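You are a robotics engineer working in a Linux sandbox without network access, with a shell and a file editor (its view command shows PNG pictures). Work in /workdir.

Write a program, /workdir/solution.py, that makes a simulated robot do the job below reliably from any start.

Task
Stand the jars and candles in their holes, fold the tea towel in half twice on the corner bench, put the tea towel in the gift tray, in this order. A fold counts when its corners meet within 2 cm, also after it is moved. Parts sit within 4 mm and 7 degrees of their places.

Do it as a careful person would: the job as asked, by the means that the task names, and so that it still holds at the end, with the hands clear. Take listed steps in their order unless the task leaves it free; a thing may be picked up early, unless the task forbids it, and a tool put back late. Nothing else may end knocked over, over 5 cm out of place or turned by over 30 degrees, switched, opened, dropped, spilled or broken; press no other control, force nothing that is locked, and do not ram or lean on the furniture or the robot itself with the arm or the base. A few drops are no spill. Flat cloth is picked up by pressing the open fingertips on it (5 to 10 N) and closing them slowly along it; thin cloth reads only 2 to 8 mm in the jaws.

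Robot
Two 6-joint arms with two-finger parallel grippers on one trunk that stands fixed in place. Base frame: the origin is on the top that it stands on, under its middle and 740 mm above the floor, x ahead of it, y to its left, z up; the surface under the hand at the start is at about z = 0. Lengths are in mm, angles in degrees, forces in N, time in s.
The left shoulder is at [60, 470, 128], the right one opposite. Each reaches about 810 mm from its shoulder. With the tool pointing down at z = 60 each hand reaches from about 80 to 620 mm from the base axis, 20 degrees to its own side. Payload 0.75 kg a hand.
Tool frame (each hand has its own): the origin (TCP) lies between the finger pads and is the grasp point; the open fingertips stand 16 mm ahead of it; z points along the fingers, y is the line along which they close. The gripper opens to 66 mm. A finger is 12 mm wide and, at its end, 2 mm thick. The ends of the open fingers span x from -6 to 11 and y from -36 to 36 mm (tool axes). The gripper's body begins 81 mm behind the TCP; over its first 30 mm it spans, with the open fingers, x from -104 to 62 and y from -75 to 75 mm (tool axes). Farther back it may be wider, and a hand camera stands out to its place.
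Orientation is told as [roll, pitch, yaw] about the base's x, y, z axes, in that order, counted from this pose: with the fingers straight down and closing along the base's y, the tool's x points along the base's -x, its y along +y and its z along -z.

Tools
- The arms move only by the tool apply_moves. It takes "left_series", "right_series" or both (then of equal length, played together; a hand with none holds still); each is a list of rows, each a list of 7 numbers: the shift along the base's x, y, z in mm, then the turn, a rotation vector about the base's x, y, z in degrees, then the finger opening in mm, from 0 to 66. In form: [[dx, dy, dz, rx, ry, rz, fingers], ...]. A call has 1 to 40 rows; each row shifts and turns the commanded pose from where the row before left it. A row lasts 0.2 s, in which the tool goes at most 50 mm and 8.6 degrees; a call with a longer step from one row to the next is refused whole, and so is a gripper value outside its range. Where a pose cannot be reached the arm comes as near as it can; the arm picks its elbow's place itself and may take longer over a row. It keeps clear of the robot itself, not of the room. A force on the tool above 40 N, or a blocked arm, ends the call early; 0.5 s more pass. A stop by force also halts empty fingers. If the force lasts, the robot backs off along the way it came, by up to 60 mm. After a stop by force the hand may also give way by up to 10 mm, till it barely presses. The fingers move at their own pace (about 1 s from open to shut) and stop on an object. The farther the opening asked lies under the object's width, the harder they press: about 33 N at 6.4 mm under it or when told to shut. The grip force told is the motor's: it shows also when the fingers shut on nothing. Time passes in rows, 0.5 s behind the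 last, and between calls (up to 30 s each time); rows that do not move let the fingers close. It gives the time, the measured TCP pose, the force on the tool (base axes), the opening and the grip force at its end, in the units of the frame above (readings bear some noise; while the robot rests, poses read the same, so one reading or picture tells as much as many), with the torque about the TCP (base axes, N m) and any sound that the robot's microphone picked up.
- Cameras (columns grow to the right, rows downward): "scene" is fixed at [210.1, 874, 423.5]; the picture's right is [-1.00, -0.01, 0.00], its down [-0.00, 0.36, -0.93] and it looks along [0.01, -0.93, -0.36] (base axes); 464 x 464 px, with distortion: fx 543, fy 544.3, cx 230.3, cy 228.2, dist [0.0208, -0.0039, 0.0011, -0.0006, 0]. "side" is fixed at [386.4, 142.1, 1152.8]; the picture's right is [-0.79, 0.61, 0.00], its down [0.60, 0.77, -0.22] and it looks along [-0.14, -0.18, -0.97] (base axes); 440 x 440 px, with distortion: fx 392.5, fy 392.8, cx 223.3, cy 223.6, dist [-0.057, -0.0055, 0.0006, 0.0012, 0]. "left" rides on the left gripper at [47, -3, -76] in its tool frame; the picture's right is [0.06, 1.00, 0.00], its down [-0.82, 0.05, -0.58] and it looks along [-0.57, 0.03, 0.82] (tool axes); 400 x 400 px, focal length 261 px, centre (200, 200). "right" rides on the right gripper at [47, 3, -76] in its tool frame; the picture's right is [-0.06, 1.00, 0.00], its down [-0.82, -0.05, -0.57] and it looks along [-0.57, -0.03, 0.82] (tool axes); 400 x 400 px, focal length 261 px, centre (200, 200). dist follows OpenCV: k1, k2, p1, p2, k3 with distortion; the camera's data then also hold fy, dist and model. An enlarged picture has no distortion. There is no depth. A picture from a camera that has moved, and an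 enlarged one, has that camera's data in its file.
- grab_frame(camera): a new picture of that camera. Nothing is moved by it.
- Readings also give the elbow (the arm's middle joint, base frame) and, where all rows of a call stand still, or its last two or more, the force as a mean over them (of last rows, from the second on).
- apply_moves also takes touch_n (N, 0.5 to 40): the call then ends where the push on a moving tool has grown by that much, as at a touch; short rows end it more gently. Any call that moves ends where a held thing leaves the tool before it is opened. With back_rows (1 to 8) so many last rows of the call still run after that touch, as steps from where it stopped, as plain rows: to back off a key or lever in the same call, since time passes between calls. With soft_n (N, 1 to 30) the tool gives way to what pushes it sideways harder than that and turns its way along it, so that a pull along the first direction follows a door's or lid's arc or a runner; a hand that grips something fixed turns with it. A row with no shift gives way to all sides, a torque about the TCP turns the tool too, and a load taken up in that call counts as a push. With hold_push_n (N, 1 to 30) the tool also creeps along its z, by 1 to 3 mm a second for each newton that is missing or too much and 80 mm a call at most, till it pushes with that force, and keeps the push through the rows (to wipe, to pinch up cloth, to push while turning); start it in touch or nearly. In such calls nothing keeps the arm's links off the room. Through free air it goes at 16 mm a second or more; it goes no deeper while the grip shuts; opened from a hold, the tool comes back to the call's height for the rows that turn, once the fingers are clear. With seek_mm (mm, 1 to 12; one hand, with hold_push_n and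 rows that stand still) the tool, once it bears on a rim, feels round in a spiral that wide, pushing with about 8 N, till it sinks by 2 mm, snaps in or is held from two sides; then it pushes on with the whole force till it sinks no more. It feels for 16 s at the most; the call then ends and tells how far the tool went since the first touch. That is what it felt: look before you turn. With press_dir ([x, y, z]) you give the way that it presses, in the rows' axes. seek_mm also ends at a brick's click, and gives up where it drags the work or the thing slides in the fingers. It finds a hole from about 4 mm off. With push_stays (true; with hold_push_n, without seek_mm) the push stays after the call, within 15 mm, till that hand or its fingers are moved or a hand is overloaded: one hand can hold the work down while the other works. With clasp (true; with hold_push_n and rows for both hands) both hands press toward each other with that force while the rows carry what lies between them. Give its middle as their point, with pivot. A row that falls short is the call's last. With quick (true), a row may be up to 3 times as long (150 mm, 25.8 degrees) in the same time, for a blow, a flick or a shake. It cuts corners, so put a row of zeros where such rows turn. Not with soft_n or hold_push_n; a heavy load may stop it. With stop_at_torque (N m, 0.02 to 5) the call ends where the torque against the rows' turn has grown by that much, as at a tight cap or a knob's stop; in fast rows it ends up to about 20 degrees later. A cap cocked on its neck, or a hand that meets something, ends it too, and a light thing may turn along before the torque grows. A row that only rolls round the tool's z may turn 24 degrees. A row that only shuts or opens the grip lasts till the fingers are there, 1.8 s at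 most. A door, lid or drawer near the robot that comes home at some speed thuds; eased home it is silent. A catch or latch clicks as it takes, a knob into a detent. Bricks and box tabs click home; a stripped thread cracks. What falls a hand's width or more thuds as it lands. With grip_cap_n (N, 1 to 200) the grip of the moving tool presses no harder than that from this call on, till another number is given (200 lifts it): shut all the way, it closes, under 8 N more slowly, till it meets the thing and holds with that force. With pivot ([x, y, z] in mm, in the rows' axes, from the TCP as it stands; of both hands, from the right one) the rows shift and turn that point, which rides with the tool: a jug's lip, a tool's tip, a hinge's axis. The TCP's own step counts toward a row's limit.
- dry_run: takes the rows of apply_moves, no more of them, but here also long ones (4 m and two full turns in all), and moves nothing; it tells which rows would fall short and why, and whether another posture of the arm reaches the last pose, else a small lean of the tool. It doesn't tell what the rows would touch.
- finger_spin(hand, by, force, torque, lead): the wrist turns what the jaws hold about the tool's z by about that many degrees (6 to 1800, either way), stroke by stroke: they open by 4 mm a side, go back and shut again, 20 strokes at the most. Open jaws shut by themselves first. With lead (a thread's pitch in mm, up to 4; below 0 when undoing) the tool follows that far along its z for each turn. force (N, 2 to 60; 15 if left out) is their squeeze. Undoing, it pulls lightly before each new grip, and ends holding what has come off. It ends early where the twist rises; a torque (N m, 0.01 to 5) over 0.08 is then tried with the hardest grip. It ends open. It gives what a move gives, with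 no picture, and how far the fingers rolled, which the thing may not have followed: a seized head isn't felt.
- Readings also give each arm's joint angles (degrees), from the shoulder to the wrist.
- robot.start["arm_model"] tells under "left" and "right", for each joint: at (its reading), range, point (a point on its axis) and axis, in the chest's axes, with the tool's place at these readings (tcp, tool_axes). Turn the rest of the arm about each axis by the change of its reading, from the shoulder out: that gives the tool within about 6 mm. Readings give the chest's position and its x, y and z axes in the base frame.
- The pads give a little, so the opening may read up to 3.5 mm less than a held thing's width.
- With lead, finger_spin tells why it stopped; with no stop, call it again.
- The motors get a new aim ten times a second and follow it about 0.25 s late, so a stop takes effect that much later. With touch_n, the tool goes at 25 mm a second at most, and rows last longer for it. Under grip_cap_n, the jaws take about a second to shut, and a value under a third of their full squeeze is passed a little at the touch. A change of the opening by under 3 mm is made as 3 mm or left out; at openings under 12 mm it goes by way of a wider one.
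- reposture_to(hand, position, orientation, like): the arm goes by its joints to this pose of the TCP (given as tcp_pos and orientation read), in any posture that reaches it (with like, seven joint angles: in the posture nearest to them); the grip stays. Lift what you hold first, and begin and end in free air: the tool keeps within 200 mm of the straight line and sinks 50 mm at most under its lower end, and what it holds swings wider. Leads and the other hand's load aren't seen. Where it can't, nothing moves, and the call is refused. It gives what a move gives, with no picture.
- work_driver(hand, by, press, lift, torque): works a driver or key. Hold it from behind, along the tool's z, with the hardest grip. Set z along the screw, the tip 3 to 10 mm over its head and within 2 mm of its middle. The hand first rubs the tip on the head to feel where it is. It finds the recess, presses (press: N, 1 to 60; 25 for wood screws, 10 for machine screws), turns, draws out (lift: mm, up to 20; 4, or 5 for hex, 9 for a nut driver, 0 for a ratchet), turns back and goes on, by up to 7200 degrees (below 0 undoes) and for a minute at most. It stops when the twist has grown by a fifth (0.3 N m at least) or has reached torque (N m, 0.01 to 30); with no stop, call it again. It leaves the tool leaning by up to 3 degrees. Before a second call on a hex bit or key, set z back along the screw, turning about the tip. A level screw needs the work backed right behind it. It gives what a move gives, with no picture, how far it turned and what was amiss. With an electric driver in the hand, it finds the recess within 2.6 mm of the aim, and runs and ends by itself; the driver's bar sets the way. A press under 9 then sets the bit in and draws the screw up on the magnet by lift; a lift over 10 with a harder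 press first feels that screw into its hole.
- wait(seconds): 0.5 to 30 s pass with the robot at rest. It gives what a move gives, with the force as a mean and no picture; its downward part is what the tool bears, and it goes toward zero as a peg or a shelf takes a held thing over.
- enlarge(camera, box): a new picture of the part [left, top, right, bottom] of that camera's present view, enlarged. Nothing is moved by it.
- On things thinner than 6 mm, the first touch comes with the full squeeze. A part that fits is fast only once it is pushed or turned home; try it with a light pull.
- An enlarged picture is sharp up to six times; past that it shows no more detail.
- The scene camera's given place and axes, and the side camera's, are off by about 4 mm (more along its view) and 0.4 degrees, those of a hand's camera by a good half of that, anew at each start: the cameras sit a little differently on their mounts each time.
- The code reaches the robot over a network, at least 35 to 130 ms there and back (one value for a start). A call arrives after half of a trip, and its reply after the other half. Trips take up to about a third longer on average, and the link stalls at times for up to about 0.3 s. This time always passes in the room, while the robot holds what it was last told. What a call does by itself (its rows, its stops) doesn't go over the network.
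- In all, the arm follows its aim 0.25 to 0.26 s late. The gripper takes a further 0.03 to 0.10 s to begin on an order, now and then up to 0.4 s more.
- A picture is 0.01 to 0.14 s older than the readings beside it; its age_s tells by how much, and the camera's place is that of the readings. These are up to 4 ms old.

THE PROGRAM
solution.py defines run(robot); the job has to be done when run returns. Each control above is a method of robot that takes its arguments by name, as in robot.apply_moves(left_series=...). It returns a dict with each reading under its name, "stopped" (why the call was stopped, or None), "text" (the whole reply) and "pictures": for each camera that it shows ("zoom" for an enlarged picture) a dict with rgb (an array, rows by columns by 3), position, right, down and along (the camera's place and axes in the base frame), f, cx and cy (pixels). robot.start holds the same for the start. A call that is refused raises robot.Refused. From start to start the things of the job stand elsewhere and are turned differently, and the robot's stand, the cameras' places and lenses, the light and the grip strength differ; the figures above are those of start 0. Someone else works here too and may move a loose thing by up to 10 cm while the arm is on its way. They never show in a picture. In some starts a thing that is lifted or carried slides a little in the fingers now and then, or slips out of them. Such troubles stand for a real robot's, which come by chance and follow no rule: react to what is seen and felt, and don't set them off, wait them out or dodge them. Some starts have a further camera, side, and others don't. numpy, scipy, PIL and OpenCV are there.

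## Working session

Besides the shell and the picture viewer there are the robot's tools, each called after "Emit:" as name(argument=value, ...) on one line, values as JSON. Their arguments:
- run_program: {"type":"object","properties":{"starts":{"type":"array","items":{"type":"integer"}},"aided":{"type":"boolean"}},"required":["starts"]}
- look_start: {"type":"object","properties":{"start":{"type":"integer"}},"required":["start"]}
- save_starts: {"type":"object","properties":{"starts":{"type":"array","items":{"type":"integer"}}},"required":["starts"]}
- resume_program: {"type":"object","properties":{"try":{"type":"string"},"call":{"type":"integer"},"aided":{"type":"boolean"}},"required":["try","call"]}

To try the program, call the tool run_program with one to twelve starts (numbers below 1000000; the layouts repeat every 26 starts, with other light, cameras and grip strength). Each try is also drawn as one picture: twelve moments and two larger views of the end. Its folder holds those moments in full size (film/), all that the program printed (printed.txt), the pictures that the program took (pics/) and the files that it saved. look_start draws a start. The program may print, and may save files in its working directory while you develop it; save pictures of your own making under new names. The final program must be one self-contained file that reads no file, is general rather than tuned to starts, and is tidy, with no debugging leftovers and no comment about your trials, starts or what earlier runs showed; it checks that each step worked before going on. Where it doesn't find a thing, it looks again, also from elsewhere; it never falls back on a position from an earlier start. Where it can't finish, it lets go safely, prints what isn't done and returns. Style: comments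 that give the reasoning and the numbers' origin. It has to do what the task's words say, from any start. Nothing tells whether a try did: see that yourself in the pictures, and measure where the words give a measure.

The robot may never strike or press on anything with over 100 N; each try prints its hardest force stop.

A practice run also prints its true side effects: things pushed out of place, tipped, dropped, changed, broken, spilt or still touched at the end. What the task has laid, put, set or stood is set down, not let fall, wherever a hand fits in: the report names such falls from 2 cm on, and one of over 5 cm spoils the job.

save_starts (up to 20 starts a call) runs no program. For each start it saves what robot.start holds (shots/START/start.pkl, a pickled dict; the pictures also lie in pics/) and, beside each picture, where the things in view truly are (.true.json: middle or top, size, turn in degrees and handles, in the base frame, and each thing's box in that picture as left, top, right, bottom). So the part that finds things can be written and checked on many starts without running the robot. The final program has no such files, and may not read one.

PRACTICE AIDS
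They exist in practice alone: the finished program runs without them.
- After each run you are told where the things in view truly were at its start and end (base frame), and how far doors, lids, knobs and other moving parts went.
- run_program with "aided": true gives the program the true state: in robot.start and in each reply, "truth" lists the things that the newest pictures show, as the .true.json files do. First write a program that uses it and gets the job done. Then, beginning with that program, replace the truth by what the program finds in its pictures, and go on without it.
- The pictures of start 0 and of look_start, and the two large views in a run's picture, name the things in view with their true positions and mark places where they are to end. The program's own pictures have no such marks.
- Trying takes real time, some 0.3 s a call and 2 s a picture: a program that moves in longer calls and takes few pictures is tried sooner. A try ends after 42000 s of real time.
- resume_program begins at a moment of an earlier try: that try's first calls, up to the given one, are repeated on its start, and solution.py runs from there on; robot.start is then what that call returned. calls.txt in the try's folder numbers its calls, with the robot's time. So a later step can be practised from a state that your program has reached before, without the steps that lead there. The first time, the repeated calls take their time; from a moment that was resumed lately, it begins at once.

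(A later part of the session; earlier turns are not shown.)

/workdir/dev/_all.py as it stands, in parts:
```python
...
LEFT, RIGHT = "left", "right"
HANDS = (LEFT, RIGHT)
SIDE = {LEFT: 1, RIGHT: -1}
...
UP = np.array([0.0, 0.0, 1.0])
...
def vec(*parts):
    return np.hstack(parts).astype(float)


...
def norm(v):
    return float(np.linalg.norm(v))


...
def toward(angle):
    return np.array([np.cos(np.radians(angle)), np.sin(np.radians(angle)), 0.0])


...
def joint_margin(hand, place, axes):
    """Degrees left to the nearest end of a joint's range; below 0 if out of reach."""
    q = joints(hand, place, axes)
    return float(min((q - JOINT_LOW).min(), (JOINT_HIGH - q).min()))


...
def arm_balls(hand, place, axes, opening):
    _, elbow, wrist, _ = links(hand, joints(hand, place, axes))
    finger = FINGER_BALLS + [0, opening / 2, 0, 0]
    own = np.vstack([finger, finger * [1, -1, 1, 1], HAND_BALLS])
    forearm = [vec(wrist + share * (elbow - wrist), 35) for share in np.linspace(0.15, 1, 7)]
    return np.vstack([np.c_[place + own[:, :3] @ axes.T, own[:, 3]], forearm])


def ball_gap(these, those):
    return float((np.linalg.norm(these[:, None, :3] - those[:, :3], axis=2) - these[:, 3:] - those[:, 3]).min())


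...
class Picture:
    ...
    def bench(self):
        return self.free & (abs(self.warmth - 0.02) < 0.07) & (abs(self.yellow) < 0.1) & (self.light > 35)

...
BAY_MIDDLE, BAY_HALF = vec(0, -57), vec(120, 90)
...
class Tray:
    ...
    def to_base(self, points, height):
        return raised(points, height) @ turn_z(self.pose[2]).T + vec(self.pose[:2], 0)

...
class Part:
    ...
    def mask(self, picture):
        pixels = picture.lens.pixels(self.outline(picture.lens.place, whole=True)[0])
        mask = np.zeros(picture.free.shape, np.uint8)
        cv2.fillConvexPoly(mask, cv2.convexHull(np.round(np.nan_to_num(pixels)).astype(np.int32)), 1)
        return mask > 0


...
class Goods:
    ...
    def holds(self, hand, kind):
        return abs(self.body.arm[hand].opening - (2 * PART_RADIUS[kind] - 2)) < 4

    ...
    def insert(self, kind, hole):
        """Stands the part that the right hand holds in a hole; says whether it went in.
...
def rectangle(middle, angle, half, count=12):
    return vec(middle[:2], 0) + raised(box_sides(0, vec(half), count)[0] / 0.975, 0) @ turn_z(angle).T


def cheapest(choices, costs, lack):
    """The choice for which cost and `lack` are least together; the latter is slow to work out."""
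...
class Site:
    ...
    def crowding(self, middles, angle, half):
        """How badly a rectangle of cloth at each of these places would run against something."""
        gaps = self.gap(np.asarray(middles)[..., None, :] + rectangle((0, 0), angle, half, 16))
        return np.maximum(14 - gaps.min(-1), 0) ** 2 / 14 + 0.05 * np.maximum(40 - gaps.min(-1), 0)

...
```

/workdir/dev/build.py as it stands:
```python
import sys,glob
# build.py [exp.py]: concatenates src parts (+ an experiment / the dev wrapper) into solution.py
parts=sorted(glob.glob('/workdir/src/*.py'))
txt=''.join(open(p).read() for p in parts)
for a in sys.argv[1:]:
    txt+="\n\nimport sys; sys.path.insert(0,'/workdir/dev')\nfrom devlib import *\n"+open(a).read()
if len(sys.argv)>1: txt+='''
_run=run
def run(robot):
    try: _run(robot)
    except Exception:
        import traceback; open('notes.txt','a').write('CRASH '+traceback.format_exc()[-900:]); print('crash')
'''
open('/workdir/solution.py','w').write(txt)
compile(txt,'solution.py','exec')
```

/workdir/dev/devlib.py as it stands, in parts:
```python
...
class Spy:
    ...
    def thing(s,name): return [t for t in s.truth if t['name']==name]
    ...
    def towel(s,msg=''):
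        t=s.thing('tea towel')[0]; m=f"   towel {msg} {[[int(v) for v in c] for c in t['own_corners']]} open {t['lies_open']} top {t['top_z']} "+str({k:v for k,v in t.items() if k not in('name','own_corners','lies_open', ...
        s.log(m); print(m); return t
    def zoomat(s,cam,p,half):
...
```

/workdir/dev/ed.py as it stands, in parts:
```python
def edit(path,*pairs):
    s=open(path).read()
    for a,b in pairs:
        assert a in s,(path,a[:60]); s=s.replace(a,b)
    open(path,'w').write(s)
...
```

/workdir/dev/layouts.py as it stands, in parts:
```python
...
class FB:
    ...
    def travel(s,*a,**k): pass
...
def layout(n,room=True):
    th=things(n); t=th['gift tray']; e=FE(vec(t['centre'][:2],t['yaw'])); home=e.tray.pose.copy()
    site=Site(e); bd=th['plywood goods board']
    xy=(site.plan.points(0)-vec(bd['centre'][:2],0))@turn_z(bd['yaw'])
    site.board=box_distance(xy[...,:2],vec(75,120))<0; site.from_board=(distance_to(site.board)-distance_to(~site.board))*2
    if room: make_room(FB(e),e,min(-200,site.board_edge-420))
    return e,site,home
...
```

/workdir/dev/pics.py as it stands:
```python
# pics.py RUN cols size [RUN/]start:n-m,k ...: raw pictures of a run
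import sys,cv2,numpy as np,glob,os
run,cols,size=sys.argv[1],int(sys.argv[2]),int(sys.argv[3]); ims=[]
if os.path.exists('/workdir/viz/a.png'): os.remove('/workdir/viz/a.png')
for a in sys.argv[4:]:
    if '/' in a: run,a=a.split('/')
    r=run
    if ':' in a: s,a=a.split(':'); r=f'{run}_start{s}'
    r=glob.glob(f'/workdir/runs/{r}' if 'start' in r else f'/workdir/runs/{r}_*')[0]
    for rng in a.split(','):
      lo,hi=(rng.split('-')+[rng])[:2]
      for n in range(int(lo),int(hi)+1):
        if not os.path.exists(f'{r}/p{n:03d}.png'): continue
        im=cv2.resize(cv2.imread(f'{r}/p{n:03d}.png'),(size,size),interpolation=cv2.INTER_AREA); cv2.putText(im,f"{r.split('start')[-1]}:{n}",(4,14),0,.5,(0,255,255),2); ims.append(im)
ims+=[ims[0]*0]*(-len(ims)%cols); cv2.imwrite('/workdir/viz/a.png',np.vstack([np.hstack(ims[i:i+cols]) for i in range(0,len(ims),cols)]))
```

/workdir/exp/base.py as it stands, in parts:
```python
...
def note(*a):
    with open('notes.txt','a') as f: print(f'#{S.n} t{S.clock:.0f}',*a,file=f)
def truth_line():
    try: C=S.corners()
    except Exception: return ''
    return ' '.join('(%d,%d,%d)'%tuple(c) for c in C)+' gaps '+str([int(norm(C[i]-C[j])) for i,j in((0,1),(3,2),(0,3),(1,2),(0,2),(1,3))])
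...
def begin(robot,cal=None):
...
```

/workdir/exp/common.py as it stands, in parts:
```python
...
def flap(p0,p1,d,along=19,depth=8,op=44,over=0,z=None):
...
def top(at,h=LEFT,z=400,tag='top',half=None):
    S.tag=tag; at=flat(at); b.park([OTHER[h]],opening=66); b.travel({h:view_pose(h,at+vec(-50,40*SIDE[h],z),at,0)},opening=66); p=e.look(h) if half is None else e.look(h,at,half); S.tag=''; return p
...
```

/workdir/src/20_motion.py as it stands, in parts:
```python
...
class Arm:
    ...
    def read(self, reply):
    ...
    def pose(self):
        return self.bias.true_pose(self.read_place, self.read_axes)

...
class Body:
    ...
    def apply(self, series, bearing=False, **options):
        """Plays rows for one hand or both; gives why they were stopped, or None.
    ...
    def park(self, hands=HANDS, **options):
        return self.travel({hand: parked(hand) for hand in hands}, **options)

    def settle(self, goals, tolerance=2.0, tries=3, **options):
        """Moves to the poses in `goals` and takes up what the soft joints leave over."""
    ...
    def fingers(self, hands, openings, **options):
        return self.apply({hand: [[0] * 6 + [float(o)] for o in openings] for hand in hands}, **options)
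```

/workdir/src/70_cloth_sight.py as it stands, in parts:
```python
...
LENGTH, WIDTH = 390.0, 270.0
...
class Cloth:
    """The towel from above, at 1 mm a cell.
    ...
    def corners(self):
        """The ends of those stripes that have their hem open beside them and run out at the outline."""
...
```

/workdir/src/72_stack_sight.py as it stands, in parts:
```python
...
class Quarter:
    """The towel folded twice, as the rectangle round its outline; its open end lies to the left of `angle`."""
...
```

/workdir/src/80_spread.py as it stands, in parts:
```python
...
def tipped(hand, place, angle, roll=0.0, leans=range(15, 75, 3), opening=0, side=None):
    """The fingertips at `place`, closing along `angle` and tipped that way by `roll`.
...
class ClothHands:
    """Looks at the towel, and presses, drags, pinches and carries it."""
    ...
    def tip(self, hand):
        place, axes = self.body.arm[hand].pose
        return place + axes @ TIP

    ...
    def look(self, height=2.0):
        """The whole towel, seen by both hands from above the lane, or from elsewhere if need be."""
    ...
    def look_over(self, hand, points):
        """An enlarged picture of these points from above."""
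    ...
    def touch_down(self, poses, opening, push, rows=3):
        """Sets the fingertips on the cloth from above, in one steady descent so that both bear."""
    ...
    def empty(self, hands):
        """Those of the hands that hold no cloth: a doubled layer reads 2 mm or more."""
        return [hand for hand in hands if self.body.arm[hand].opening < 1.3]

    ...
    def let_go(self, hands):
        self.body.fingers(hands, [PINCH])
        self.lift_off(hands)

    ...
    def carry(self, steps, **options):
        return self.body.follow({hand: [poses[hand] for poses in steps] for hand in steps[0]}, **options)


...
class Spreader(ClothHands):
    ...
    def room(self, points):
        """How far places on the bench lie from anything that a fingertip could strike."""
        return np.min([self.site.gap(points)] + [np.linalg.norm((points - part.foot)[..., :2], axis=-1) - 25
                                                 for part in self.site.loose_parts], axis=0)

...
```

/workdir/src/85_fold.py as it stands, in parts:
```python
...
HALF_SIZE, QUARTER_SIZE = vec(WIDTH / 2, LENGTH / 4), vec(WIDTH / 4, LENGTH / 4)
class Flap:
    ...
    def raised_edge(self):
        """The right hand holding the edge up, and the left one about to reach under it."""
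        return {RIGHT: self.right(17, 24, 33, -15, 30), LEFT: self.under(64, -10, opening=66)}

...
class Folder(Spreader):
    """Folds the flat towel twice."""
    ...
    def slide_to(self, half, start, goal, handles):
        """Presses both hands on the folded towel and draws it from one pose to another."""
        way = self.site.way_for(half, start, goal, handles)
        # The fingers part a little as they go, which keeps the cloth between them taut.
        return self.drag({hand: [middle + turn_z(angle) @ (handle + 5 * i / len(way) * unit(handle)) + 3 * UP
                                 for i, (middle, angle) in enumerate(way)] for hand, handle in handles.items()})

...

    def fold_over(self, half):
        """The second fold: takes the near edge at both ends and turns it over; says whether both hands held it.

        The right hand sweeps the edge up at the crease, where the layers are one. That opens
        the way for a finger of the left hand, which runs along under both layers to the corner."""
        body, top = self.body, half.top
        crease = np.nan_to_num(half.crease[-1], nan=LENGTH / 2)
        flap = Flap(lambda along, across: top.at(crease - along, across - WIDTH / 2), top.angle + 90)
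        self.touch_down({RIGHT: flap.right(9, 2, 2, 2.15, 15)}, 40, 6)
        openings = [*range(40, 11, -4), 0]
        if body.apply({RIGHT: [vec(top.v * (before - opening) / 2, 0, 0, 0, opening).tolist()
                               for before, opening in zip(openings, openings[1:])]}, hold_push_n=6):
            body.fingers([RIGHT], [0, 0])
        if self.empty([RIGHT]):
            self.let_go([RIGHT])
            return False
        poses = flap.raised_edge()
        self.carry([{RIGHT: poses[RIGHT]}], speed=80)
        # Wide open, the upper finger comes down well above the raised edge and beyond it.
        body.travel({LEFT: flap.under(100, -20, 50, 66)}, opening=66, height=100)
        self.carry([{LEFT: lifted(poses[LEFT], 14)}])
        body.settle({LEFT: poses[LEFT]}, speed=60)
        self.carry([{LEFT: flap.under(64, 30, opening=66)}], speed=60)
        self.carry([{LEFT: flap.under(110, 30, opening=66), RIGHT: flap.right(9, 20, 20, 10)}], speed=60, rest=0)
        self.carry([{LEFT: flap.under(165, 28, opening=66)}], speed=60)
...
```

```bash
cd /workdir && cat dev/ed.py && cat > src/88_stow.py <<'E'


# ---------------------------------------------------------------- putting the towel in the tray

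class Scoop:
    """The hands' poses for taking the folded towel by the middle of the end that has the creases.

    `edge` is that middle and `angle` points from there along the towel. The right hand keeps its
    lean from first to last, so that the towel hangs square from it."""

    DEPTH, LEAN = 25, -10
    # Along and above `edge`, and the roll. The hem is drawn in over the bay's rim, which bends
    # all layers to trail, so that none tucks under; from then on the towel is kept just taut.
    LAYING = ((265, 200, 0), (225, 178, 0), (185, 165, 0), (150, 153, 0), (112, 130, 10), (80, 94, 20), (48, 48, 30), (25, 19, 30))

    def __init__(self, edge, angle):
        self.edge, self.angle = edge, angle

    def place(self, along, across, height):
        return self.edge + along * toward(self.angle) + across * toward(self.angle - 90) + height * UP

    def left(self, across, height, roll, lean):
        """The left hand near the second fold, far enough from the end to leave room for the other."""
        return {LEFT: tipped(LEFT, self.place(65, across - WIDTH / 4, height), self.angle - 90, roll, [lean])}

    def right(self, along, height, roll, opening=0):
        """Away from the bench, the roll gives way where the reach asks for that."""
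        poses = [tipped(RIGHT, self.place(along, 0, height), self.angle, roll + more, [self.LEAN], opening, 1)
                 for more in ((0, 15, -15, 30, -30) if height > 120 else (0, 10, -10) if height > 30 else (0,))]
        return {RIGHT: max(poses, key=lambda pose: min(joint_margin(RIGHT, *pose), 3))}

    def raised(self):
        return self.left(34, 50, 18, 25)

    def under(self, along, height=3):
        return self.right(along, height, 50, 66)

    def lifting(self):
        """Up and over the towel, so that it is hardly dragged."""
        return [self.right(*step) for step in ((42, 36, 40), (75, 100, 30), (75, 165, 25), (50, 255, 15))]

    def taking(self):
        return [self.left(2, 4, 7, 15), self.raised() | self.under(-15), self.raised() | self.under(self.DEPTH), *self.lifting()]

    def laying(self):
        return [self.right(*step) for step in ((265, 255, 0), *self.LAYING)]

    def leaving(self):
        return [self.right(13, 32, 30), self.right(-10, 90, 20)]


class Packer(Folder):
    """Carries the folded towel into the tray's bay."""

    def measure_quarter(self, middle, angle, hand=LEFT, height=6.0):
        """The folded towel that should lie there, with its open end to the left of `angle`."""
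        picture = self.look_over(hand, rectangle(middle, angle, QUARTER_SIZE + 30, 3))
        cloth = Cloth([picture], height)
        return Quarter(cloth, picture, angle) if cloth.mask.any() else None

    def bay_scoop(self):
        """The better of the two ways round in which the towel fits the bay."""
        tray = self.eyes.tray
        scoops = [Scoop(tray.to_base(BAY_MIDDLE, 0) - LENGTH / 4 * toward(angle), angle)
                  for angle in (tray.pose[2], tray.pose[2] + 180)]
        return min(scoops, key=lambda scoop: self.site.lack(scoop.laying() + scoop.leaving(), 10))

    def ready_quarter(self, quarter):
        """Slides the folded towel, if need be, to where the hands can take it; gives it."""
        def lack(pose):
            return self.site.lack(Scoop(pose[0] - LENGTH / 4 * toward(pose[1] + 90), pose[1] + 90).taking(), 45)

        poses = [(quarter.middle + [x, y, 0], quarter.angle + turned) for x in range(-160, 41, 20)
                 for y in range(-60, 101, 20) for turned in (-30, -15, 0, 15, 30)]
        costs = [0.5 * self.site.crowding(middle, angle, QUARTER_SIZE) + 3 * (moved > 0) + 0.02 * moved
                 for middle, angle in poses for moved in [norm(middle - quarter.middle) + 2 * abs(angle - quarter.angle)]]
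        middle, angle = cheapest(poses, costs, lack)
        if norm(middle - quarter.middle) + abs(angle - quarter.angle) == 0:
            return quarter
        self.slide_to(QUARTER_SIZE, (quarter.middle, quarter.angle), (middle, angle),
                      {hand: vec(0, 72 * SIDE[hand], 0) for hand in HANDS})
        return self.measure_quarter(middle, angle)

    def take_quarter(self, quarter):
        """Takes all four layers in the right hand; gives the scoop, or None.

        A finger only pushes a flat crease ahead of it. So the left hand first raises the towel
        by its second fold, which encloses all layers, and the finger goes in below."""
        body, scoop = self.body, Scoop(quarter.crease, quarter.angle + 90)
        if not self.sweep(scoop.left(2, 4, 7, 15), 48, toward(quarter.angle)):
            return None
        self.carry([scoop.raised()], speed=80)
        body.travel(scoop.under(-20, 50), opening=66, height=100)
        self.carry([scoop.under(-15, 16)])
        body.settle(scoop.under(-15), speed=60)
        self.carry([scoop.under(scoop.DEPTH - 3)], speed=60)
        self.carry([scoop.under(scoop.DEPTH - 3, 8) | scoop.left(30, 28, 18, 25)], speed=60, rest=0)
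        for opening in (53, 40, 30, 20, 12, 0):
            self.carry([scoop.right(scoop.DEPTH - 3, 8, 50, opening)], opening=opening, rest=0)
        body.fingers([RIGHT], [0, 0])
        body.fingers([LEFT], [24])
        self.carry([scoop.left(20, 90, 18, 25)], speed=100)
        body.park([LEFT])
        if self.empty([RIGHT]):
            self.let_go([RIGHT])
            return None
        return scoop

    def lay_in_bay(self, scoop):
        body, bay = self.body, self.bay_scoop()
        self.carry(scoop.lifting(), speed=100)
        steps = bay.laying()
        body.travel(steps[0], speed=140, rest=4)
        self.carry(steps[1:], speed=90)
        body.fingers([RIGHT], [24])
        self.carry(bay.leaving(), speed=60)
        return bay
E
python3 - <<'E'
import re
p='/workdir/src/85_fold.py'; s=open(p).read()
old=s[s.index("        self.touch_down({RIGHT: flap.right(9, 2, 2, 2.15, 15)}, 40, 6)"):s.index("        poses = flap.raised_edge()")]
s=s.replace(old,"""        if not self.sweep({RIGHT: flap.right(9, 2, 2, 2.15, 15)}, 40, top.v):
            return False
""")
s=s.replace('''    def fold_over(self, half):''','''    def sweep(self, poses, opening, inward):
        """Grips an edge: one finger stays on the cloth while the other sweeps in along the bench. Says whether it holds."""
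        self.touch_down(poses, opening, 6)
        openings = [*range(opening, 11, -4), 0]
        rows = [vec(inward * (before - after) / 2, 0, 0, 0, after).tolist() for before, after in zip(openings, openings[1:])]
        if self.body.apply({hand: rows for hand in poses}, hold_push_n=6):
            self.body.fingers(poses, [0, 0])
        if empty := self.empty(poses):
            self.let_go(empty)
        return not empty

    def fold_over(self, half):''')
open(p,'w').write(s)
E
cat > exp/s2.py <<'E'
def true_quarter():
    e.look(LEFT); C=S.corners(); th=S.thing('tea towel')[0]
    return t.measure_quarter(raised(th['centre'],0),0)
def run(robot):
    begin(robot,'102')
    q=t.ready_quarter(true_quarter())
    def snap(tag,scene=True):
        p=t.tip(RIGHT)
        if scene: S.zoomat('scene',p-vec(0,0,min(p[2]/2,70)),150)
        S.grab_frame(camera='right'); note(tag,[S.np],L.opening,R.opening,p.round(),truth_line())
    _c=ClothHands.carry; k=[0]
    def c(self,*a,**kw):
        r=_c(self,*a,**kw); k[0]+=1
        if k[0] in (2,3,4,10,11): snap('step%d'%k[0],k[0] in(2,11))
        return r
    ClothHands.carry=c
    scoop=t.take_quarter(q)
    ClothHands.carry=_c
    t.carry(scoop.lifting(),speed=100)
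    bay=t.bay_scoop(); steps=bay.laying()
    b.travel(steps[0],speed=140,rest=4); snap('over')
    t.carry(steps[1:5],speed=90); snap('lay')
    t.carry(steps[5:],speed=90); snap('lay',False)
    b.fingers([RIGHT], [24]); t.carry(bay.leaving(), speed=60)
    t.measure_quarter(e.tray.to_base(BAY_MIDDLE,0),bay.angle-90,RIGHT,12.0)
E
python3 dev/build.py exp/base.py exp/s2.py
cat > dev/t82.py <<'E'
from layouts import *
e,site,home=layout(6)
for m,a in (((407,7),-9),((390,50),-6),((410,-4),-11),((396,56),0),((350,50),0),((370,100),15),((330,60),-20)):
    sc=Scoop(vec(m,0)-LENGTH/4*toward(a+90),a+90)
    print(m,a,[int(site.lack([p],45)) for p in sc.taking()],[int(ball_gap(arm_balls(LEFT,*p[LEFT],4),arm_balls(RIGHT,*p[RIGHT],66))) for p in sc.taking()[1:3]+[sc.under(22,8)|sc.left(30,28,18,25)]],[int(joint_margin(h,*p[h])) for p in sc.taking() for h in p],int(site.room(RIGHT,sc.under(-15)[RIGHT],66)))
E
cd dev; python3 t82.py
```

```text
def edit(path,*pairs):
    s=open(path).read()
    for a,b in pairs:
        assert a in s,(path,a[:60]); s=s.replace(a,b)
    open(path,'w').write(s)
def between(path,a,b,new):
    s=open(path).read(); i=s.index(a); j=s.index(b,i) if b else len(s); open(path,'w').write(s[:i]+new+s[j:])
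(407, 7) -9 [0, 1, 3, 0, 0, 0, 0] [39, 11, 4] [30, 23, 33, 23, 31, 33, 34, 33, 29] 3
(390, 50) -6 [0, 0, 3, 0, 0, 0, 0] [39, 11, 4] [32, 18, 33, 18, 31, 33, 29, 20, 13] 19
(410, -4) -11 [0, 8, 3, 0, 0, 0, 0] [39, 11, 4] [28, 25, 32, 25, 30, 32, 36, 35, 33] -3
(396, 56) 0 [0, 0, 3, 0, 0, 0, 0] [39, 11, 4] [32, 18, 32, 18, 28, 28, 23, 30, 30] 19
(350, 50) 0 [0, 0, 3, 0, 0, 0, 0] [39, 11, 4] [30, 16, 35, 16, 34, 35, 32, 30, 23] 19
(370, 100) 15 [0, 0, 3, 0, 0, 0, 9] [39, 11, 4] [28, 17, 19, 17, 16, 16, 12, 20, -7] 19
(330, 60) -20 [0, 0, 3, 0, 0, 0, 0] [39, 11, 4] [27, 16, 12, 16, 10, 13, 36, 39, 6] 19
```

```bash
cd /workdir && sed -i 's/self.place(65, across/self.place(72, across/' src/88_stow.py && python3 dev/build.py exp/base.py exp/s2.py && cd dev && python3 t82.py
```

```text
(407, 7) -9 [0, 1, 0, 0, 0, 0, 0] [45, 15, 10] [31, 23, 33, 23, 31, 33, 34, 33, 29] 3
(390, 50) -6 [0, 0, 0, 0, 0, 0, 0] [45, 15, 10] [31, 18, 33, 18, 31, 33, 29, 20, 13] 19
(410, -4) -11 [0, 8, 0, 0, 0, 0, 0] [45, 15, 10] [29, 24, 32, 24, 30, 32, 36, 35, 33] -3
(396, 56) 0 [0, 0, 0, 0, 0, 0, 0] [45, 15, 10] [31, 18, 32, 18, 28, 28, 23, 30, 30] 19
(350, 50) 0 [0, 0, 0, 0, 0, 0, 0] [45, 15, 10] [29, 16, 35, 16, 34, 35, 32, 30, 23] 19
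(370, 100) 15 [0, 0, 0, 0, 0, 0, 9] [45, 15, 10] [28, 17, 19, 17, 16, 16, 12, 20, -7] 19
(330, 60) -20 [0, 0, 0, 0, 0, 0, 0] [45, 15, 10] [27, 16, 12, 16, 10, 13, 36, 39, 6] 19
```

Emit:
resume_program(try="102_start6", call=374, aided=true)

```text
start 6: the program ran to its end; ended at 707 s after 53 calls; force stops 0; side effects: none; picture: runs/104_start6/film.png
truly, at the start (base frame, mm): gift tray middle [379.0, -396.0, 12.0], turned -59.0 degrees; jam jar middle [305.0, 254.0, 33.0], turned 93.0 degrees; jam jar middle [442.0, 213.0, 33.0], turned 79.0 degrees; jam jar middle [467.0, 306.0, 33.0], turned -73.0 degrees; beeswax candle middle [336.0, 207.0, 41.0], turned -10.0 degrees; beeswax candle middle [387.0, 246.0, 41.0], turned 18.0 degrees; beeswax candle middle [513.0, 203.0, 35.0], turned -1.0 degrees; tea towel middle [399.0, -33.0, 23.0], its own corners [[426.0, 79.0, 2.0], [348.0, -48.0, 1.0], [391.0, -160.0, 1.0], [483.0, 32.0, 1.0]], 22% lying open; corner bench top [350.0, -72.0, 0.0], turned -90.0 degrees; gift tray top [331.0, -425.0, 6.0], turned -59.0 degrees; plywood goods board middle [380.0, 262.0, 5.0], turned -90.0 degrees; green t-shirt middle [429.0, 460.0, 35.0], its own corners (two of the hem, then the upper outer ends) [[331.0, 438.0, 2.0], [421.0, 425.0, 1.0], [500.0, 389.0, 1.0], [394.0, 558.0, 1.0]], the middle of its top edge [526.0, 499.0, 8.0], 22% lying open
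truly, at the end (base frame, mm): gift tray middle [398.0, -382.0, 12.0], turned -59.0 degrees; jam jar middle [464.0, -255.0, 33.0], turned 9.0 degrees; jam jar middle [541.0, -383.0, 33.0], turned -67.0 degrees; jam jar middle [502.0, -319.0, 33.0], turned 131.0 degrees; beeswax candle middle [451.0, -350.0, 41.0], turned -136.0 degrees; beeswax candle middle [490.0, -414.0, 41.0], turned -99.0 degrees; beeswax candle middle [413.0, -286.0, 41.0], turned -97.0 degrees; tea towel middle [352.0, -422.0, 10.0], its own corners [[333.0, -534.0, 10.0], [352.0, -528.0, 17.0], [331.0, -532.0, 7.0], [331.0, -532.0, 9.0]], 27% lying open; corner bench top [350.0, -72.0, 0.0], turned -90.0 degrees; gift tray top [349.0, -411.0, 6.0], turned -59.0 degrees; plywood goods board middle [380.0, 261.0, 5.0], turned -90.0 degrees; green t-shirt middle [429.0, 460.0, 35.0], its own corners (two of the hem, then the upper outer ends) [[331.0, 438.0, 2.0], [421.0, 425.0, 1.0], [500.0, 389.0, 1.0], [394.0, 558.0, 1.0]], the middle of its top edge [526.0, 499.0, 8.0], 22% lying open
```

```bash
cd /workdir && cat runs/104_start6/notes.txt | cut -c1-200; python3 dev/pics.py 104 5 360 6:2-22
```

```text
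#3 t631 QUARTER [2] ('(407,6,0)', -9, 141, 199, np.float64(0.94)) (487,83,3) (483,84,12) (488,83,1) (486,85,2) gaps [9, 3, 2, 12, 2, 10]
#11 t648 QUARTER [3] ('(390,6,0)', -7, 141, 201, np.float64(0.95)) (469,88,3) (463,88,10) (469,87,1) (468,89,2) gaps [9, 2, 1, 10, 2, 9]
#22 t666 step2 [6] 2.4 65.6 [379. -85.  43.] (471,92,3) (457,88,11) (471,91,1) (469,93,2) gaps [16, 3, 2, 17, 2, 15]
#25 t669 step3 [7] 2.4 65.6 [383. -48.  28.] (471,92,3) (456,88,11) (471,91,1) (469,93,2) gaps [17, 3, 2, 18, 2, 16]
#27 t670 step4 [8] 2.4 65.6 [382. -48.  30.] (472,92,3) (458,88,11) (472,91,1) (470,94,2) gaps [16, 3, 3, 17, 2, 16]
#34 t678 step10 [9] 2.4 3.7 [378. -69.   9.] (472,91,3) (458,87,11) (472,91,1) (470,93,2) gaps [16, 3, 3, 17, 2, 16]
#39 t682 step11 [11] 24.5 3.7 [378. -70.   8.] (472,91,3) (458,87,11) (472,90,1) (470,93,2) gaps [16, 3, 3, 17, 2, 16]
#40 t686 take_quarter Quarter -> Scoop open 24.5 4.1
#44 t695 over [13] 24.5 3.7 [ 440. -555.  258.] (379,-586,78) (405,-595,79) (374,-573,76) (375,-574,78) gaps [27, 2, 12, 38, 14, 36]
#47 t698 lay [15] 24.5 3.7 [ 382. -454.  153.] (371,-572,7) (393,-569,10) (368,-570,6) (369,-571,8) gaps [22, 2, 2, 25, 3, 24]
#49 t700 lay [16] 24.5 3.7 [ 355. -413.  118.] (333,-534,10) (353,-530,17) (331,-532,7) (331,-532,9) gaps [21, 2, 3, 24, 4, 23]
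#53 t706 QUARTER [17] ('(355,-414,0)', 207, 145, 207, np.float64(0.93)) (333,-534,10) (352,-528,17) (331,-532,7) (331,-532,9) gaps [21, 2, 3, 23, 4, 22]
```

View /workdir/viz/a.png

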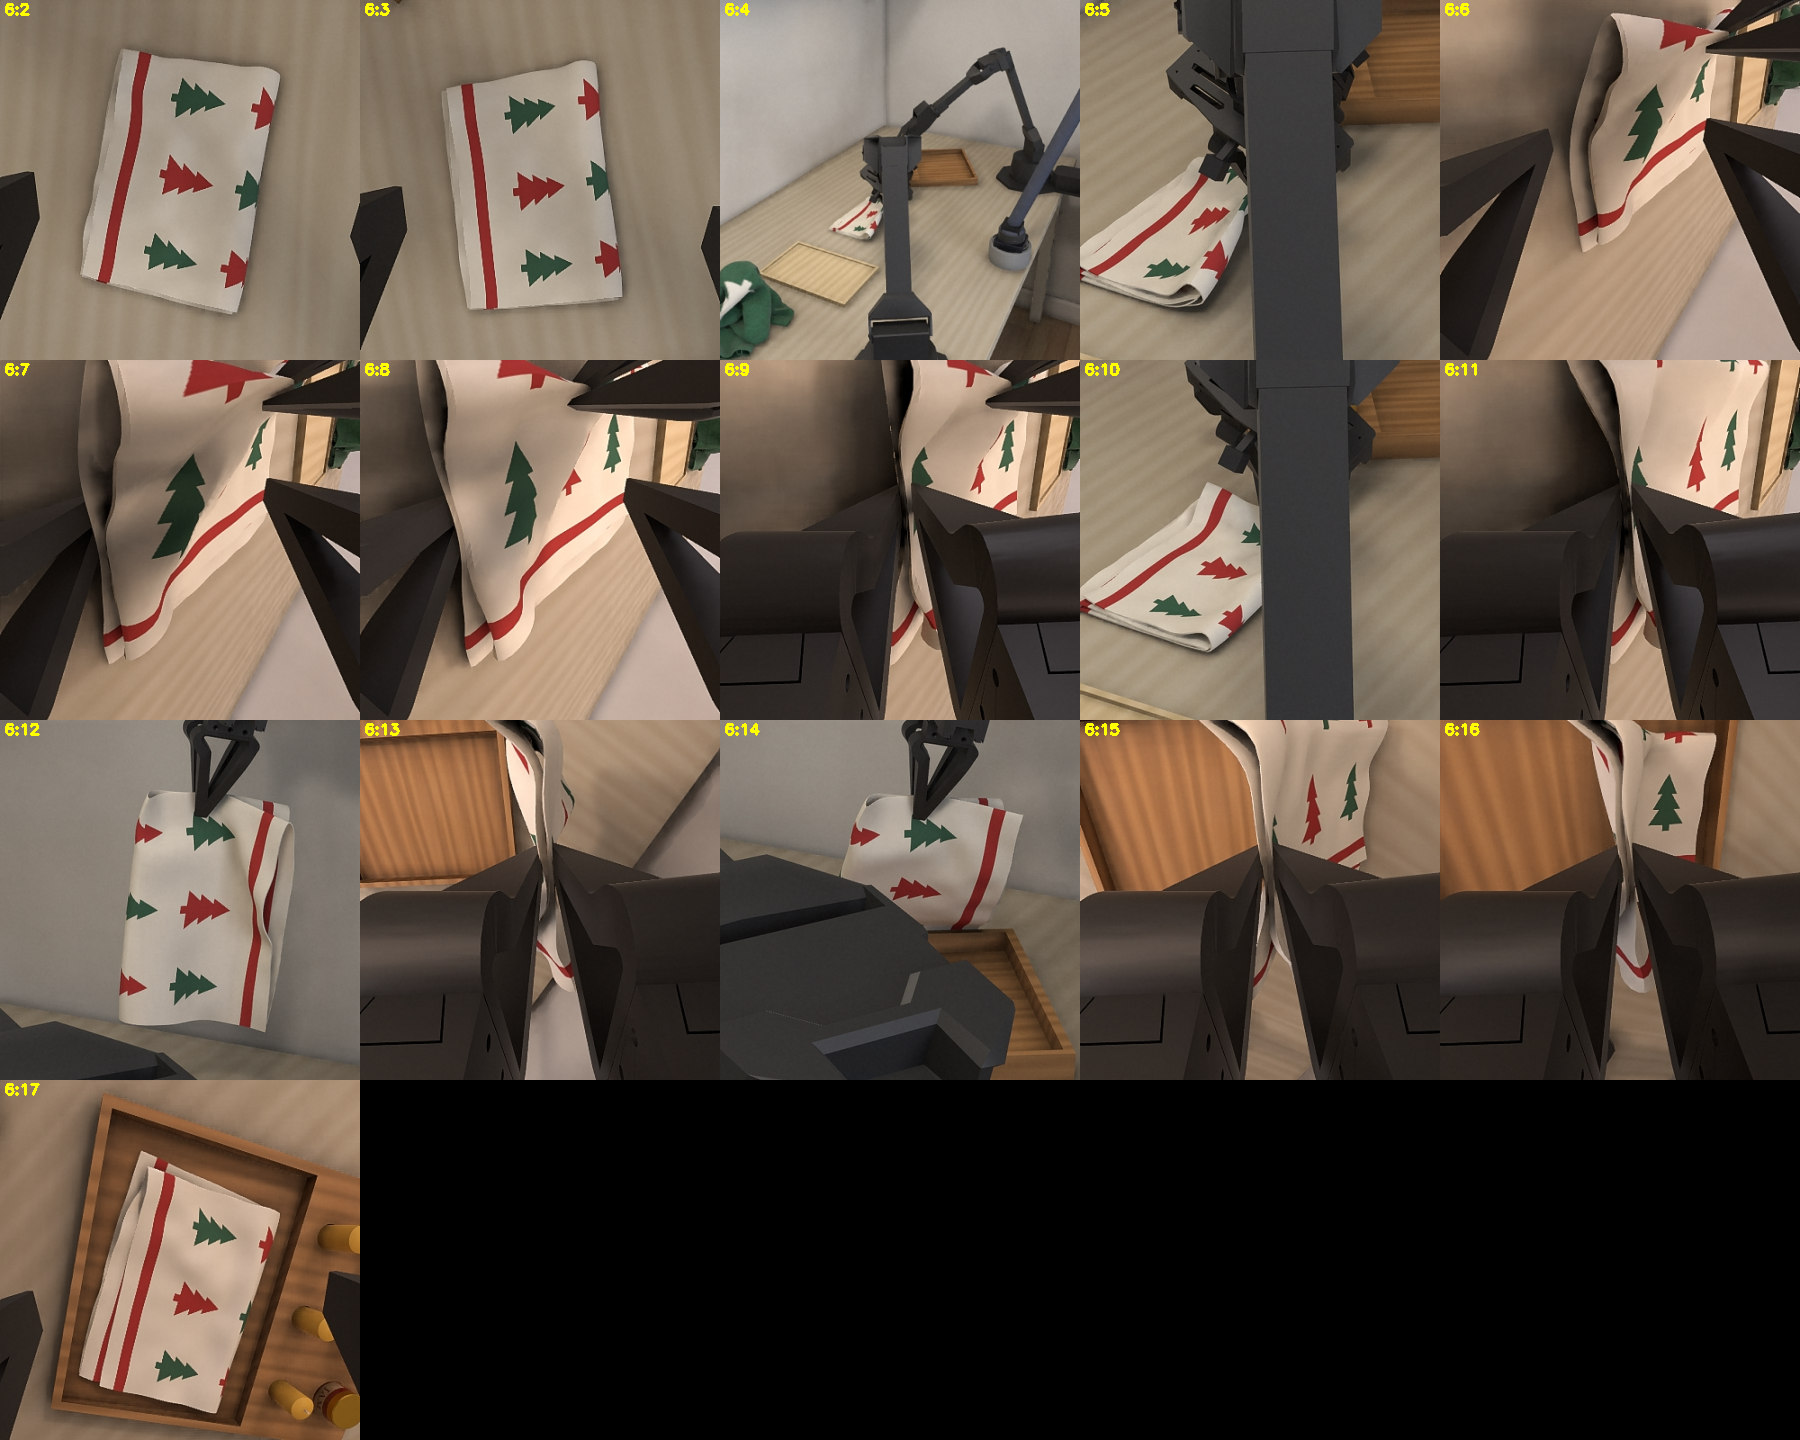

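```bash
cd /workdir && sed -i 's/scoop.left(2, 4, 7, 15)/scoop.left(0, 6, 15, 15)/; s/self.left(2, 4, 7, 15)/self.left(0, 6, 15, 15)/' src/88_stow.py && python3 - <<'E'
import sys; sys.path.insert(0,'/workdir/dev')
from ed import *
edit('/workdir/exp/s2.py',("""    _c=ClothHands.carry""","""    _s=Folder.sweep
    def sw(self,*a):
        r=_s(self,*a); S.grab_frame(camera='left'); note('swept',[S.np],L.opening,t.tip(LEFT).round(),truth_line()); return r
    Folder.sweep=sw
    _c=ClothHands.carry"""),
("""        if k[0] in (2,3,4,10,11): snap('step%d'%k[0],k[0] in(2,11))""","""        if k[0]==1: S.grab_frame(camera='left')
        if k[0] in (2,4,10,11): snap('step%d'%k[0],k[0] in(11,))"""))
E
python3 dev/build.py exp/base.py exp/s2.py
```

```text
(no output)
```

Emit:
resume_program(try="102_start6", call=374, aided=true)

```text
start 6: the program ran to its end; ended at 706 s after 53 calls; force stops 0; side effects: none; picture: runs/105_start6/film.png
truly, at the start (base frame, mm): gift tray middle [379.0, -396.0, 12.0], turned -59.0 degrees; jam jar middle [305.0, 254.0, 33.0], turned 93.0 degrees; jam jar middle [442.0, 213.0, 33.0], turned 79.0 degrees; jam jar middle [467.0, 306.0, 33.0], turned -73.0 degrees; beeswax candle middle [336.0, 207.0, 41.0], turned -10.0 degrees; beeswax candle middle [387.0, 246.0, 41.0], turned 18.0 degrees; beeswax candle middle [513.0, 203.0, 35.0], turned -1.0 degrees; tea towel middle [399.0, -33.0, 23.0], its own corners [[426.0, 79.0, 2.0], [348.0, -48.0, 1.0], [391.0, -160.0, 1.0], [483.0, 32.0, 1.0]], 22% lying open; corner bench top [350.0, -72.0, 0.0], turned -90.0 degrees; gift tray top [331.0, -425.0, 6.0], turned -59.0 degrees; plywood goods board middle [380.0, 262.0, 5.0], turned -90.0 degrees;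 green t-shirt middle [429.0, 460.0, 35.0], its own corners (two of the hem, then the upper outer ends) [[331.0, 438.0, 2.0], [421.0, 425.0, 1.0], [500.0, 389.0, 1.0], [394.0, 558.0, 1.0]], the middle of its top edge [526.0, 499.0, 8.0], 22% lying open
truly, at the end (base frame, mm): gift tray middle [398.0, -382.0, 12.0], turned -59.0 degrees; jam jar middle [464.0, -255.0, 33.0], turned 9.0 degrees; jam jar middle [541.0, -383.0, 33.0], turned -67.0 degrees; jam jar middle [502.0, -319.0, 33.0], turned 131.0 degrees; beeswax candle middle [451.0, -350.0, 41.0], turned -136.0 degrees; beeswax candle middle [490.0, -414.0, 41.0], turned -99.0 degrees; beeswax candle middle [413.0, -286.0, 41.0], turned -97.0 degrees; tea towel middle [351.0, -425.0, 10.0], its own corners [[337.0, -539.0, 9.0], [371.0, -535.0, 16.0], [331.0, -537.0, 7.0], [335.0, -536.0, 8.0]], 28% lying open; corner bench top [350.0, -72.0, 0.0], turned -90.0 degrees; gift tray top [349.0, -411.0, 6.0], turned -59.0 degrees; plywood goods board middle [380.0, 261.0, 5.0], turned -90.0 degrees; green t-shirt middle [429.0, 460.0, 35.0], its own corners (two of the hem, then the upper outer ends) [[331.0, 438.0, 2.0], [421.0, 425.0, 1.0], [500.0, 389.0, 1.0], [394.0, 558.0, 1.0]], the middle of its top edge [526.0, 499.0, 8.0], 22% lying open
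```

```bash
cd /workdir && cat runs/105_start6/notes.txt | cut -c1-200; python3 dev/pics.py 105 5 360 6:4-22
```

```text
#3 t631 QUARTER [2] ('(407,7,0)', -9, 142, 199, np.float64(0.94)) (487,83,3) (483,84,12) (488,83,1) (486,85,2) gaps [9, 3, 2, 12, 2, 10]
#11 t648 QUARTER [3] ('(389,6,0)', -7, 141, 200, np.float64(0.95)) (469,87,3) (463,88,10) (469,86,1) (468,88,2) gaps [9, 2, 1, 11, 2, 9]
#17 t660 swept [4] 3.1 [342. -15.   5.] (470,93,4) (448,94,11) (470,93,1) (469,95,2) gaps [23, 2, 3, 24, 3, 22]
#22 t666 step2 [6] 2.0 66.0 [376. -83.  43.] (468,95,4) (445,94,11) (468,95,1) (466,97,2) gaps [24, 3, 3, 25, 3, 23]
#26 t670 step4 [7] 2.0 66.0 [380. -49.  28.] (469,96,4) (447,94,11) (469,95,1) (467,97,2) gaps [23, 3, 3, 24, 3, 22]
#33 t678 step10 [8] 2.0 3.7 [378. -67.  10.] (470,95,4) (448,94,11) (470,95,1) (468,97,2) gaps [23, 3, 3, 24, 3, 22]
#39 t682 step11 [11] 24.1 3.7 [378. -69.   8.] (471,95,4) (448,94,11) (470,95,1) (468,97,2) gaps [24, 3, 4, 24, 3, 22]
#40 t686 take_quarter Quarter -> Scoop open 24.1 3.7
#44 t695 over [13] 24.1 3.4 [ 438. -553.  256.] (381,-594,72) (410,-597,68) (374,-576,70) (380,-578,71) gaps [29, 6, 16, 41, 19, 35]
#47 t698 lay [15] 24.1 3.4 [ 383. -457.  152.] (373,-576,1) (405,-572,2) (367,-574,3) (371,-573,2) gaps [32, 4, 3, 38, 6, 34]
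#49 t700 lay [16] 24.1 3.4 [ 355. -414.  118.] (337,-539,9) (372,-536,16) (331,-537,7) (335,-536,8) gaps [35, 4, 3, 41, 6, 37]
#53 t706 QUARTER [17] ('(359,-420,0)', 209, 152, 216, np.float64(0.88)) (337,-539,9) (371,-535,16) (331,-537,7) (335,-536,8) gaps [34, 4, 3, 41, 6, 36]
```

View /workdir/viz/a.png

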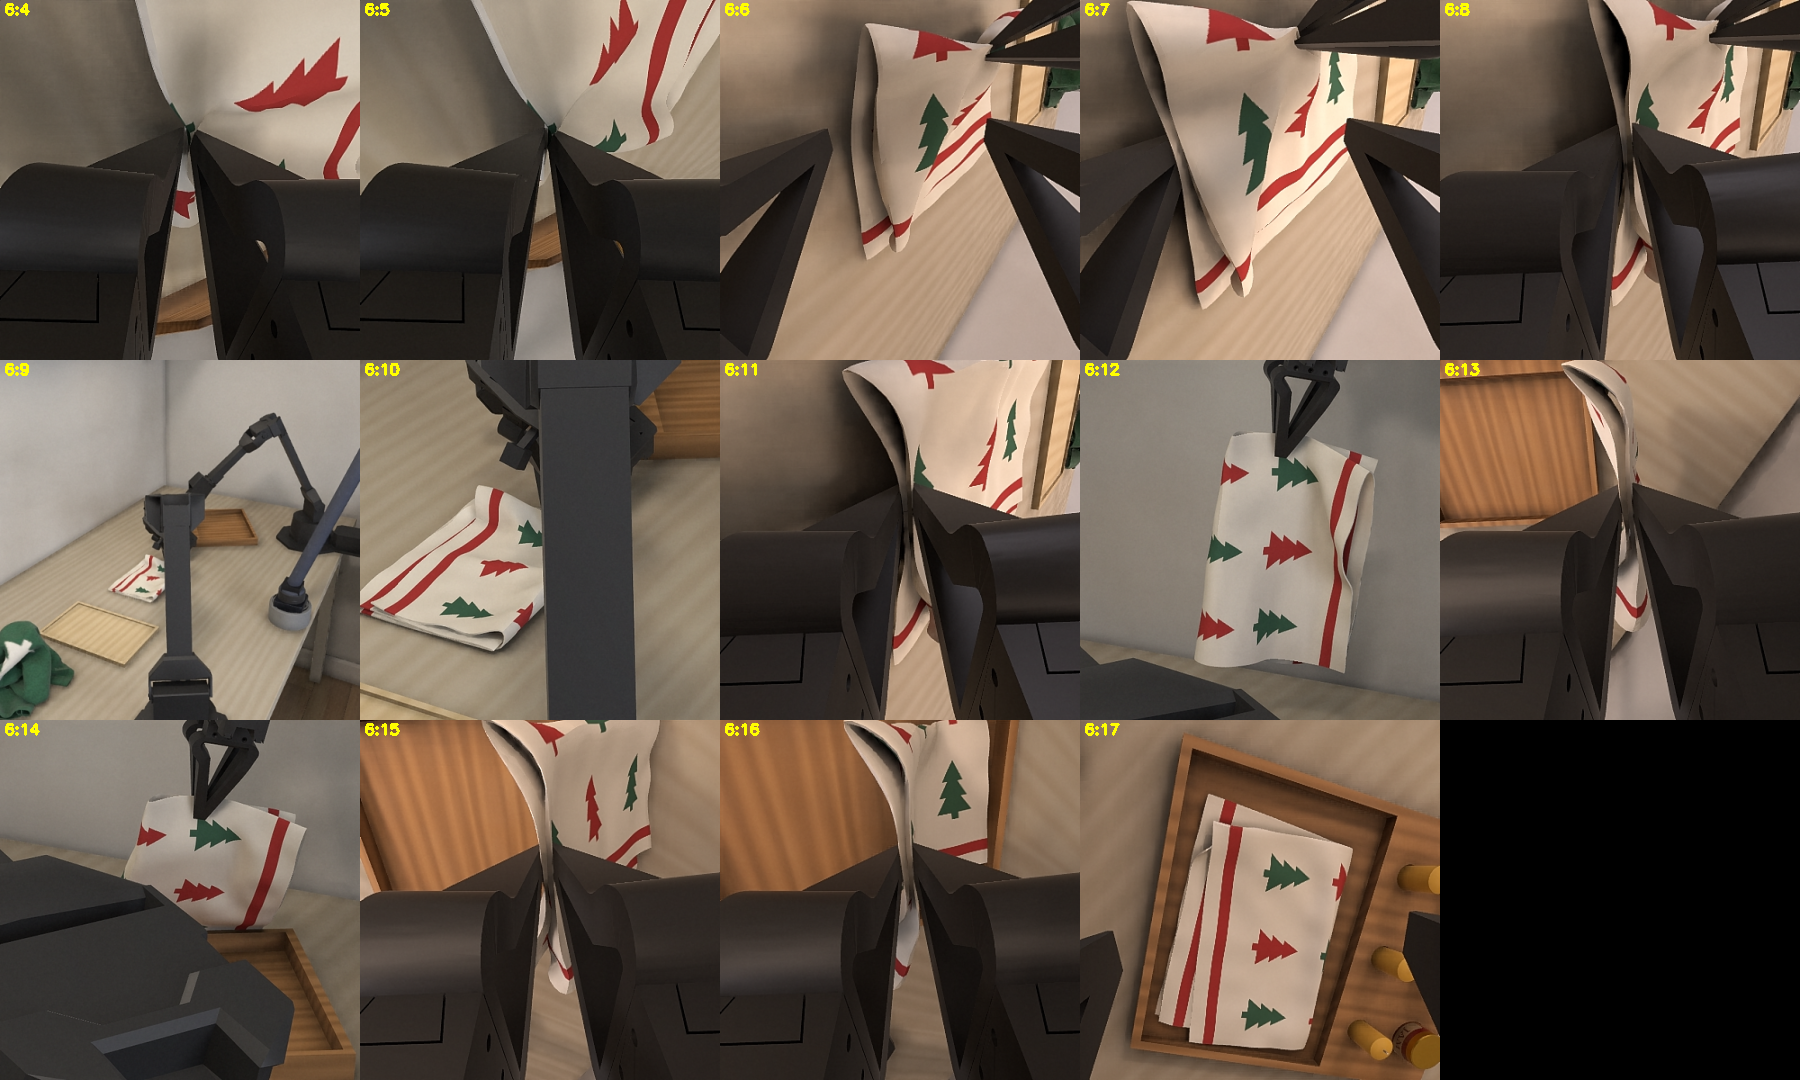

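```bash
cd /workdir && sed -i 's/scoop.left(0, 6, 15, 15), 48/scoop.left(0, 4, 3, 15), 40/; s/self.left(0, 6, 15, 15)/self.left(0, 4, 3, 15)/' src/88_stow.py && python3 dev/build.py exp/base.py exp/s2.py
```

```text
(no output)
```

Emit:
resume_program(try="102_start6", call=374, aided=true)

```text
start 6: the program ran to its end; ended at 663 s after 19 calls; force stops 0; side effects: none; picture: runs/106_start6/film.png
truly, at the start (base frame, mm): gift tray middle [379.0, -396.0, 12.0], turned -59.0 degrees; jam jar middle [305.0, 254.0, 33.0], turned 93.0 degrees; jam jar middle [442.0, 213.0, 33.0], turned 79.0 degrees; jam jar middle [467.0, 306.0, 33.0], turned -73.0 degrees; beeswax candle middle [336.0, 207.0, 41.0], turned -10.0 degrees; beeswax candle middle [387.0, 246.0, 41.0], turned 18.0 degrees; beeswax candle middle [513.0, 203.0, 35.0], turned -1.0 degrees; tea towel middle [399.0, -33.0, 23.0], its own corners [[426.0, 79.0, 2.0], [348.0, -48.0, 1.0], [391.0, -160.0, 1.0], [483.0, 32.0, 1.0]], 22% lying open; corner bench top [350.0, -72.0, 0.0], turned -90.0 degrees; gift tray top [331.0, -425.0, 6.0], turned -59.0 degrees; plywood goods board middle [380.0, 262.0, 5.0], turned -90.0 degrees; green t-shirt middle [429.0, 460.0, 35.0], its own corners (two of the hem, then the upper outer ends) [[331.0, 438.0, 2.0], [421.0, 425.0, 1.0], [500.0, 389.0, 1.0], [394.0, 558.0, 1.0]], the middle of its top edge [526.0, 499.0, 8.0], 22% lying open
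truly, at the end (base frame, mm): gift tray middle [398.0, -382.0, 12.0], turned -59.0 degrees; jam jar middle [464.0, -255.0, 33.0], turned 9.0 degrees; jam jar middle [541.0, -383.0, 33.0], turned -67.0 degrees; jam jar middle [502.0, -319.0, 33.0], turned 131.0 degrees; beeswax candle middle [451.0, -350.0, 41.0], turned -136.0 degrees; beeswax candle middle [490.0, -414.0, 41.0], turned -99.0 degrees; beeswax candle middle [413.0, -286.0, 41.0], turned -97.0 degrees; tea towel middle [378.0, 5.0, 4.0], its own corners [[463.0, 80.0, 4.0], [450.0, 83.0, 11.0], [463.0, 80.0, 1.0], [461.0, 82.0, 2.0]], 26% lying open; corner bench top [350.0, -72.0, 0.0], turned -90.0 degrees; gift tray top [349.0, -411.0, 6.0], turned -59.0 degrees; plywood goods board middle [380.0, 261.0, 5.0], turned -90.0 degrees
crash
```

```bash
cd /workdir && cat runs/106_start6/notes.txt | cut -c1-200; python3 dev/pics.py 106 4 360 6:4-8,10,12,17
```

```text
#3 t631 QUARTER [2] ('(407,7,0)', -9, 142, 199, np.float64(0.94)) (487,83,3) (483,84,12) (488,83,1) (486,85,2) gaps [9, 3, 2, 12, 2, 10]
#11 t648 QUARTER [3] ('(387,4,0)', -7, 141, 201, np.float64(0.96)) (467,85,3) (461,87,10) (467,84,1) (466,86,2) gaps [9, 2, 1, 11, 2, 9]
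#19 t662 swept [4] 43.9 [334. -12.  43.] (463,80,4) (450,83,11) (463,80,1) (461,82,2) gaps [15, 3, 3, 16, 3, 14]
#19 t662 take_quarter Quarter -> None open 43.9 65.6
CRASH Traceback (most recent call last):
  File "solution.py", line 2836, in run
    try: _run(robot)
         ~~~~^^^^^^^
  File "solution.py", line 2826, in run
    t.carry(scoop.lifting(),speed=100)
            ^^^^^^^^^^^^^
AttributeError: 'NoneType' object has no attribute 'lifting'
```

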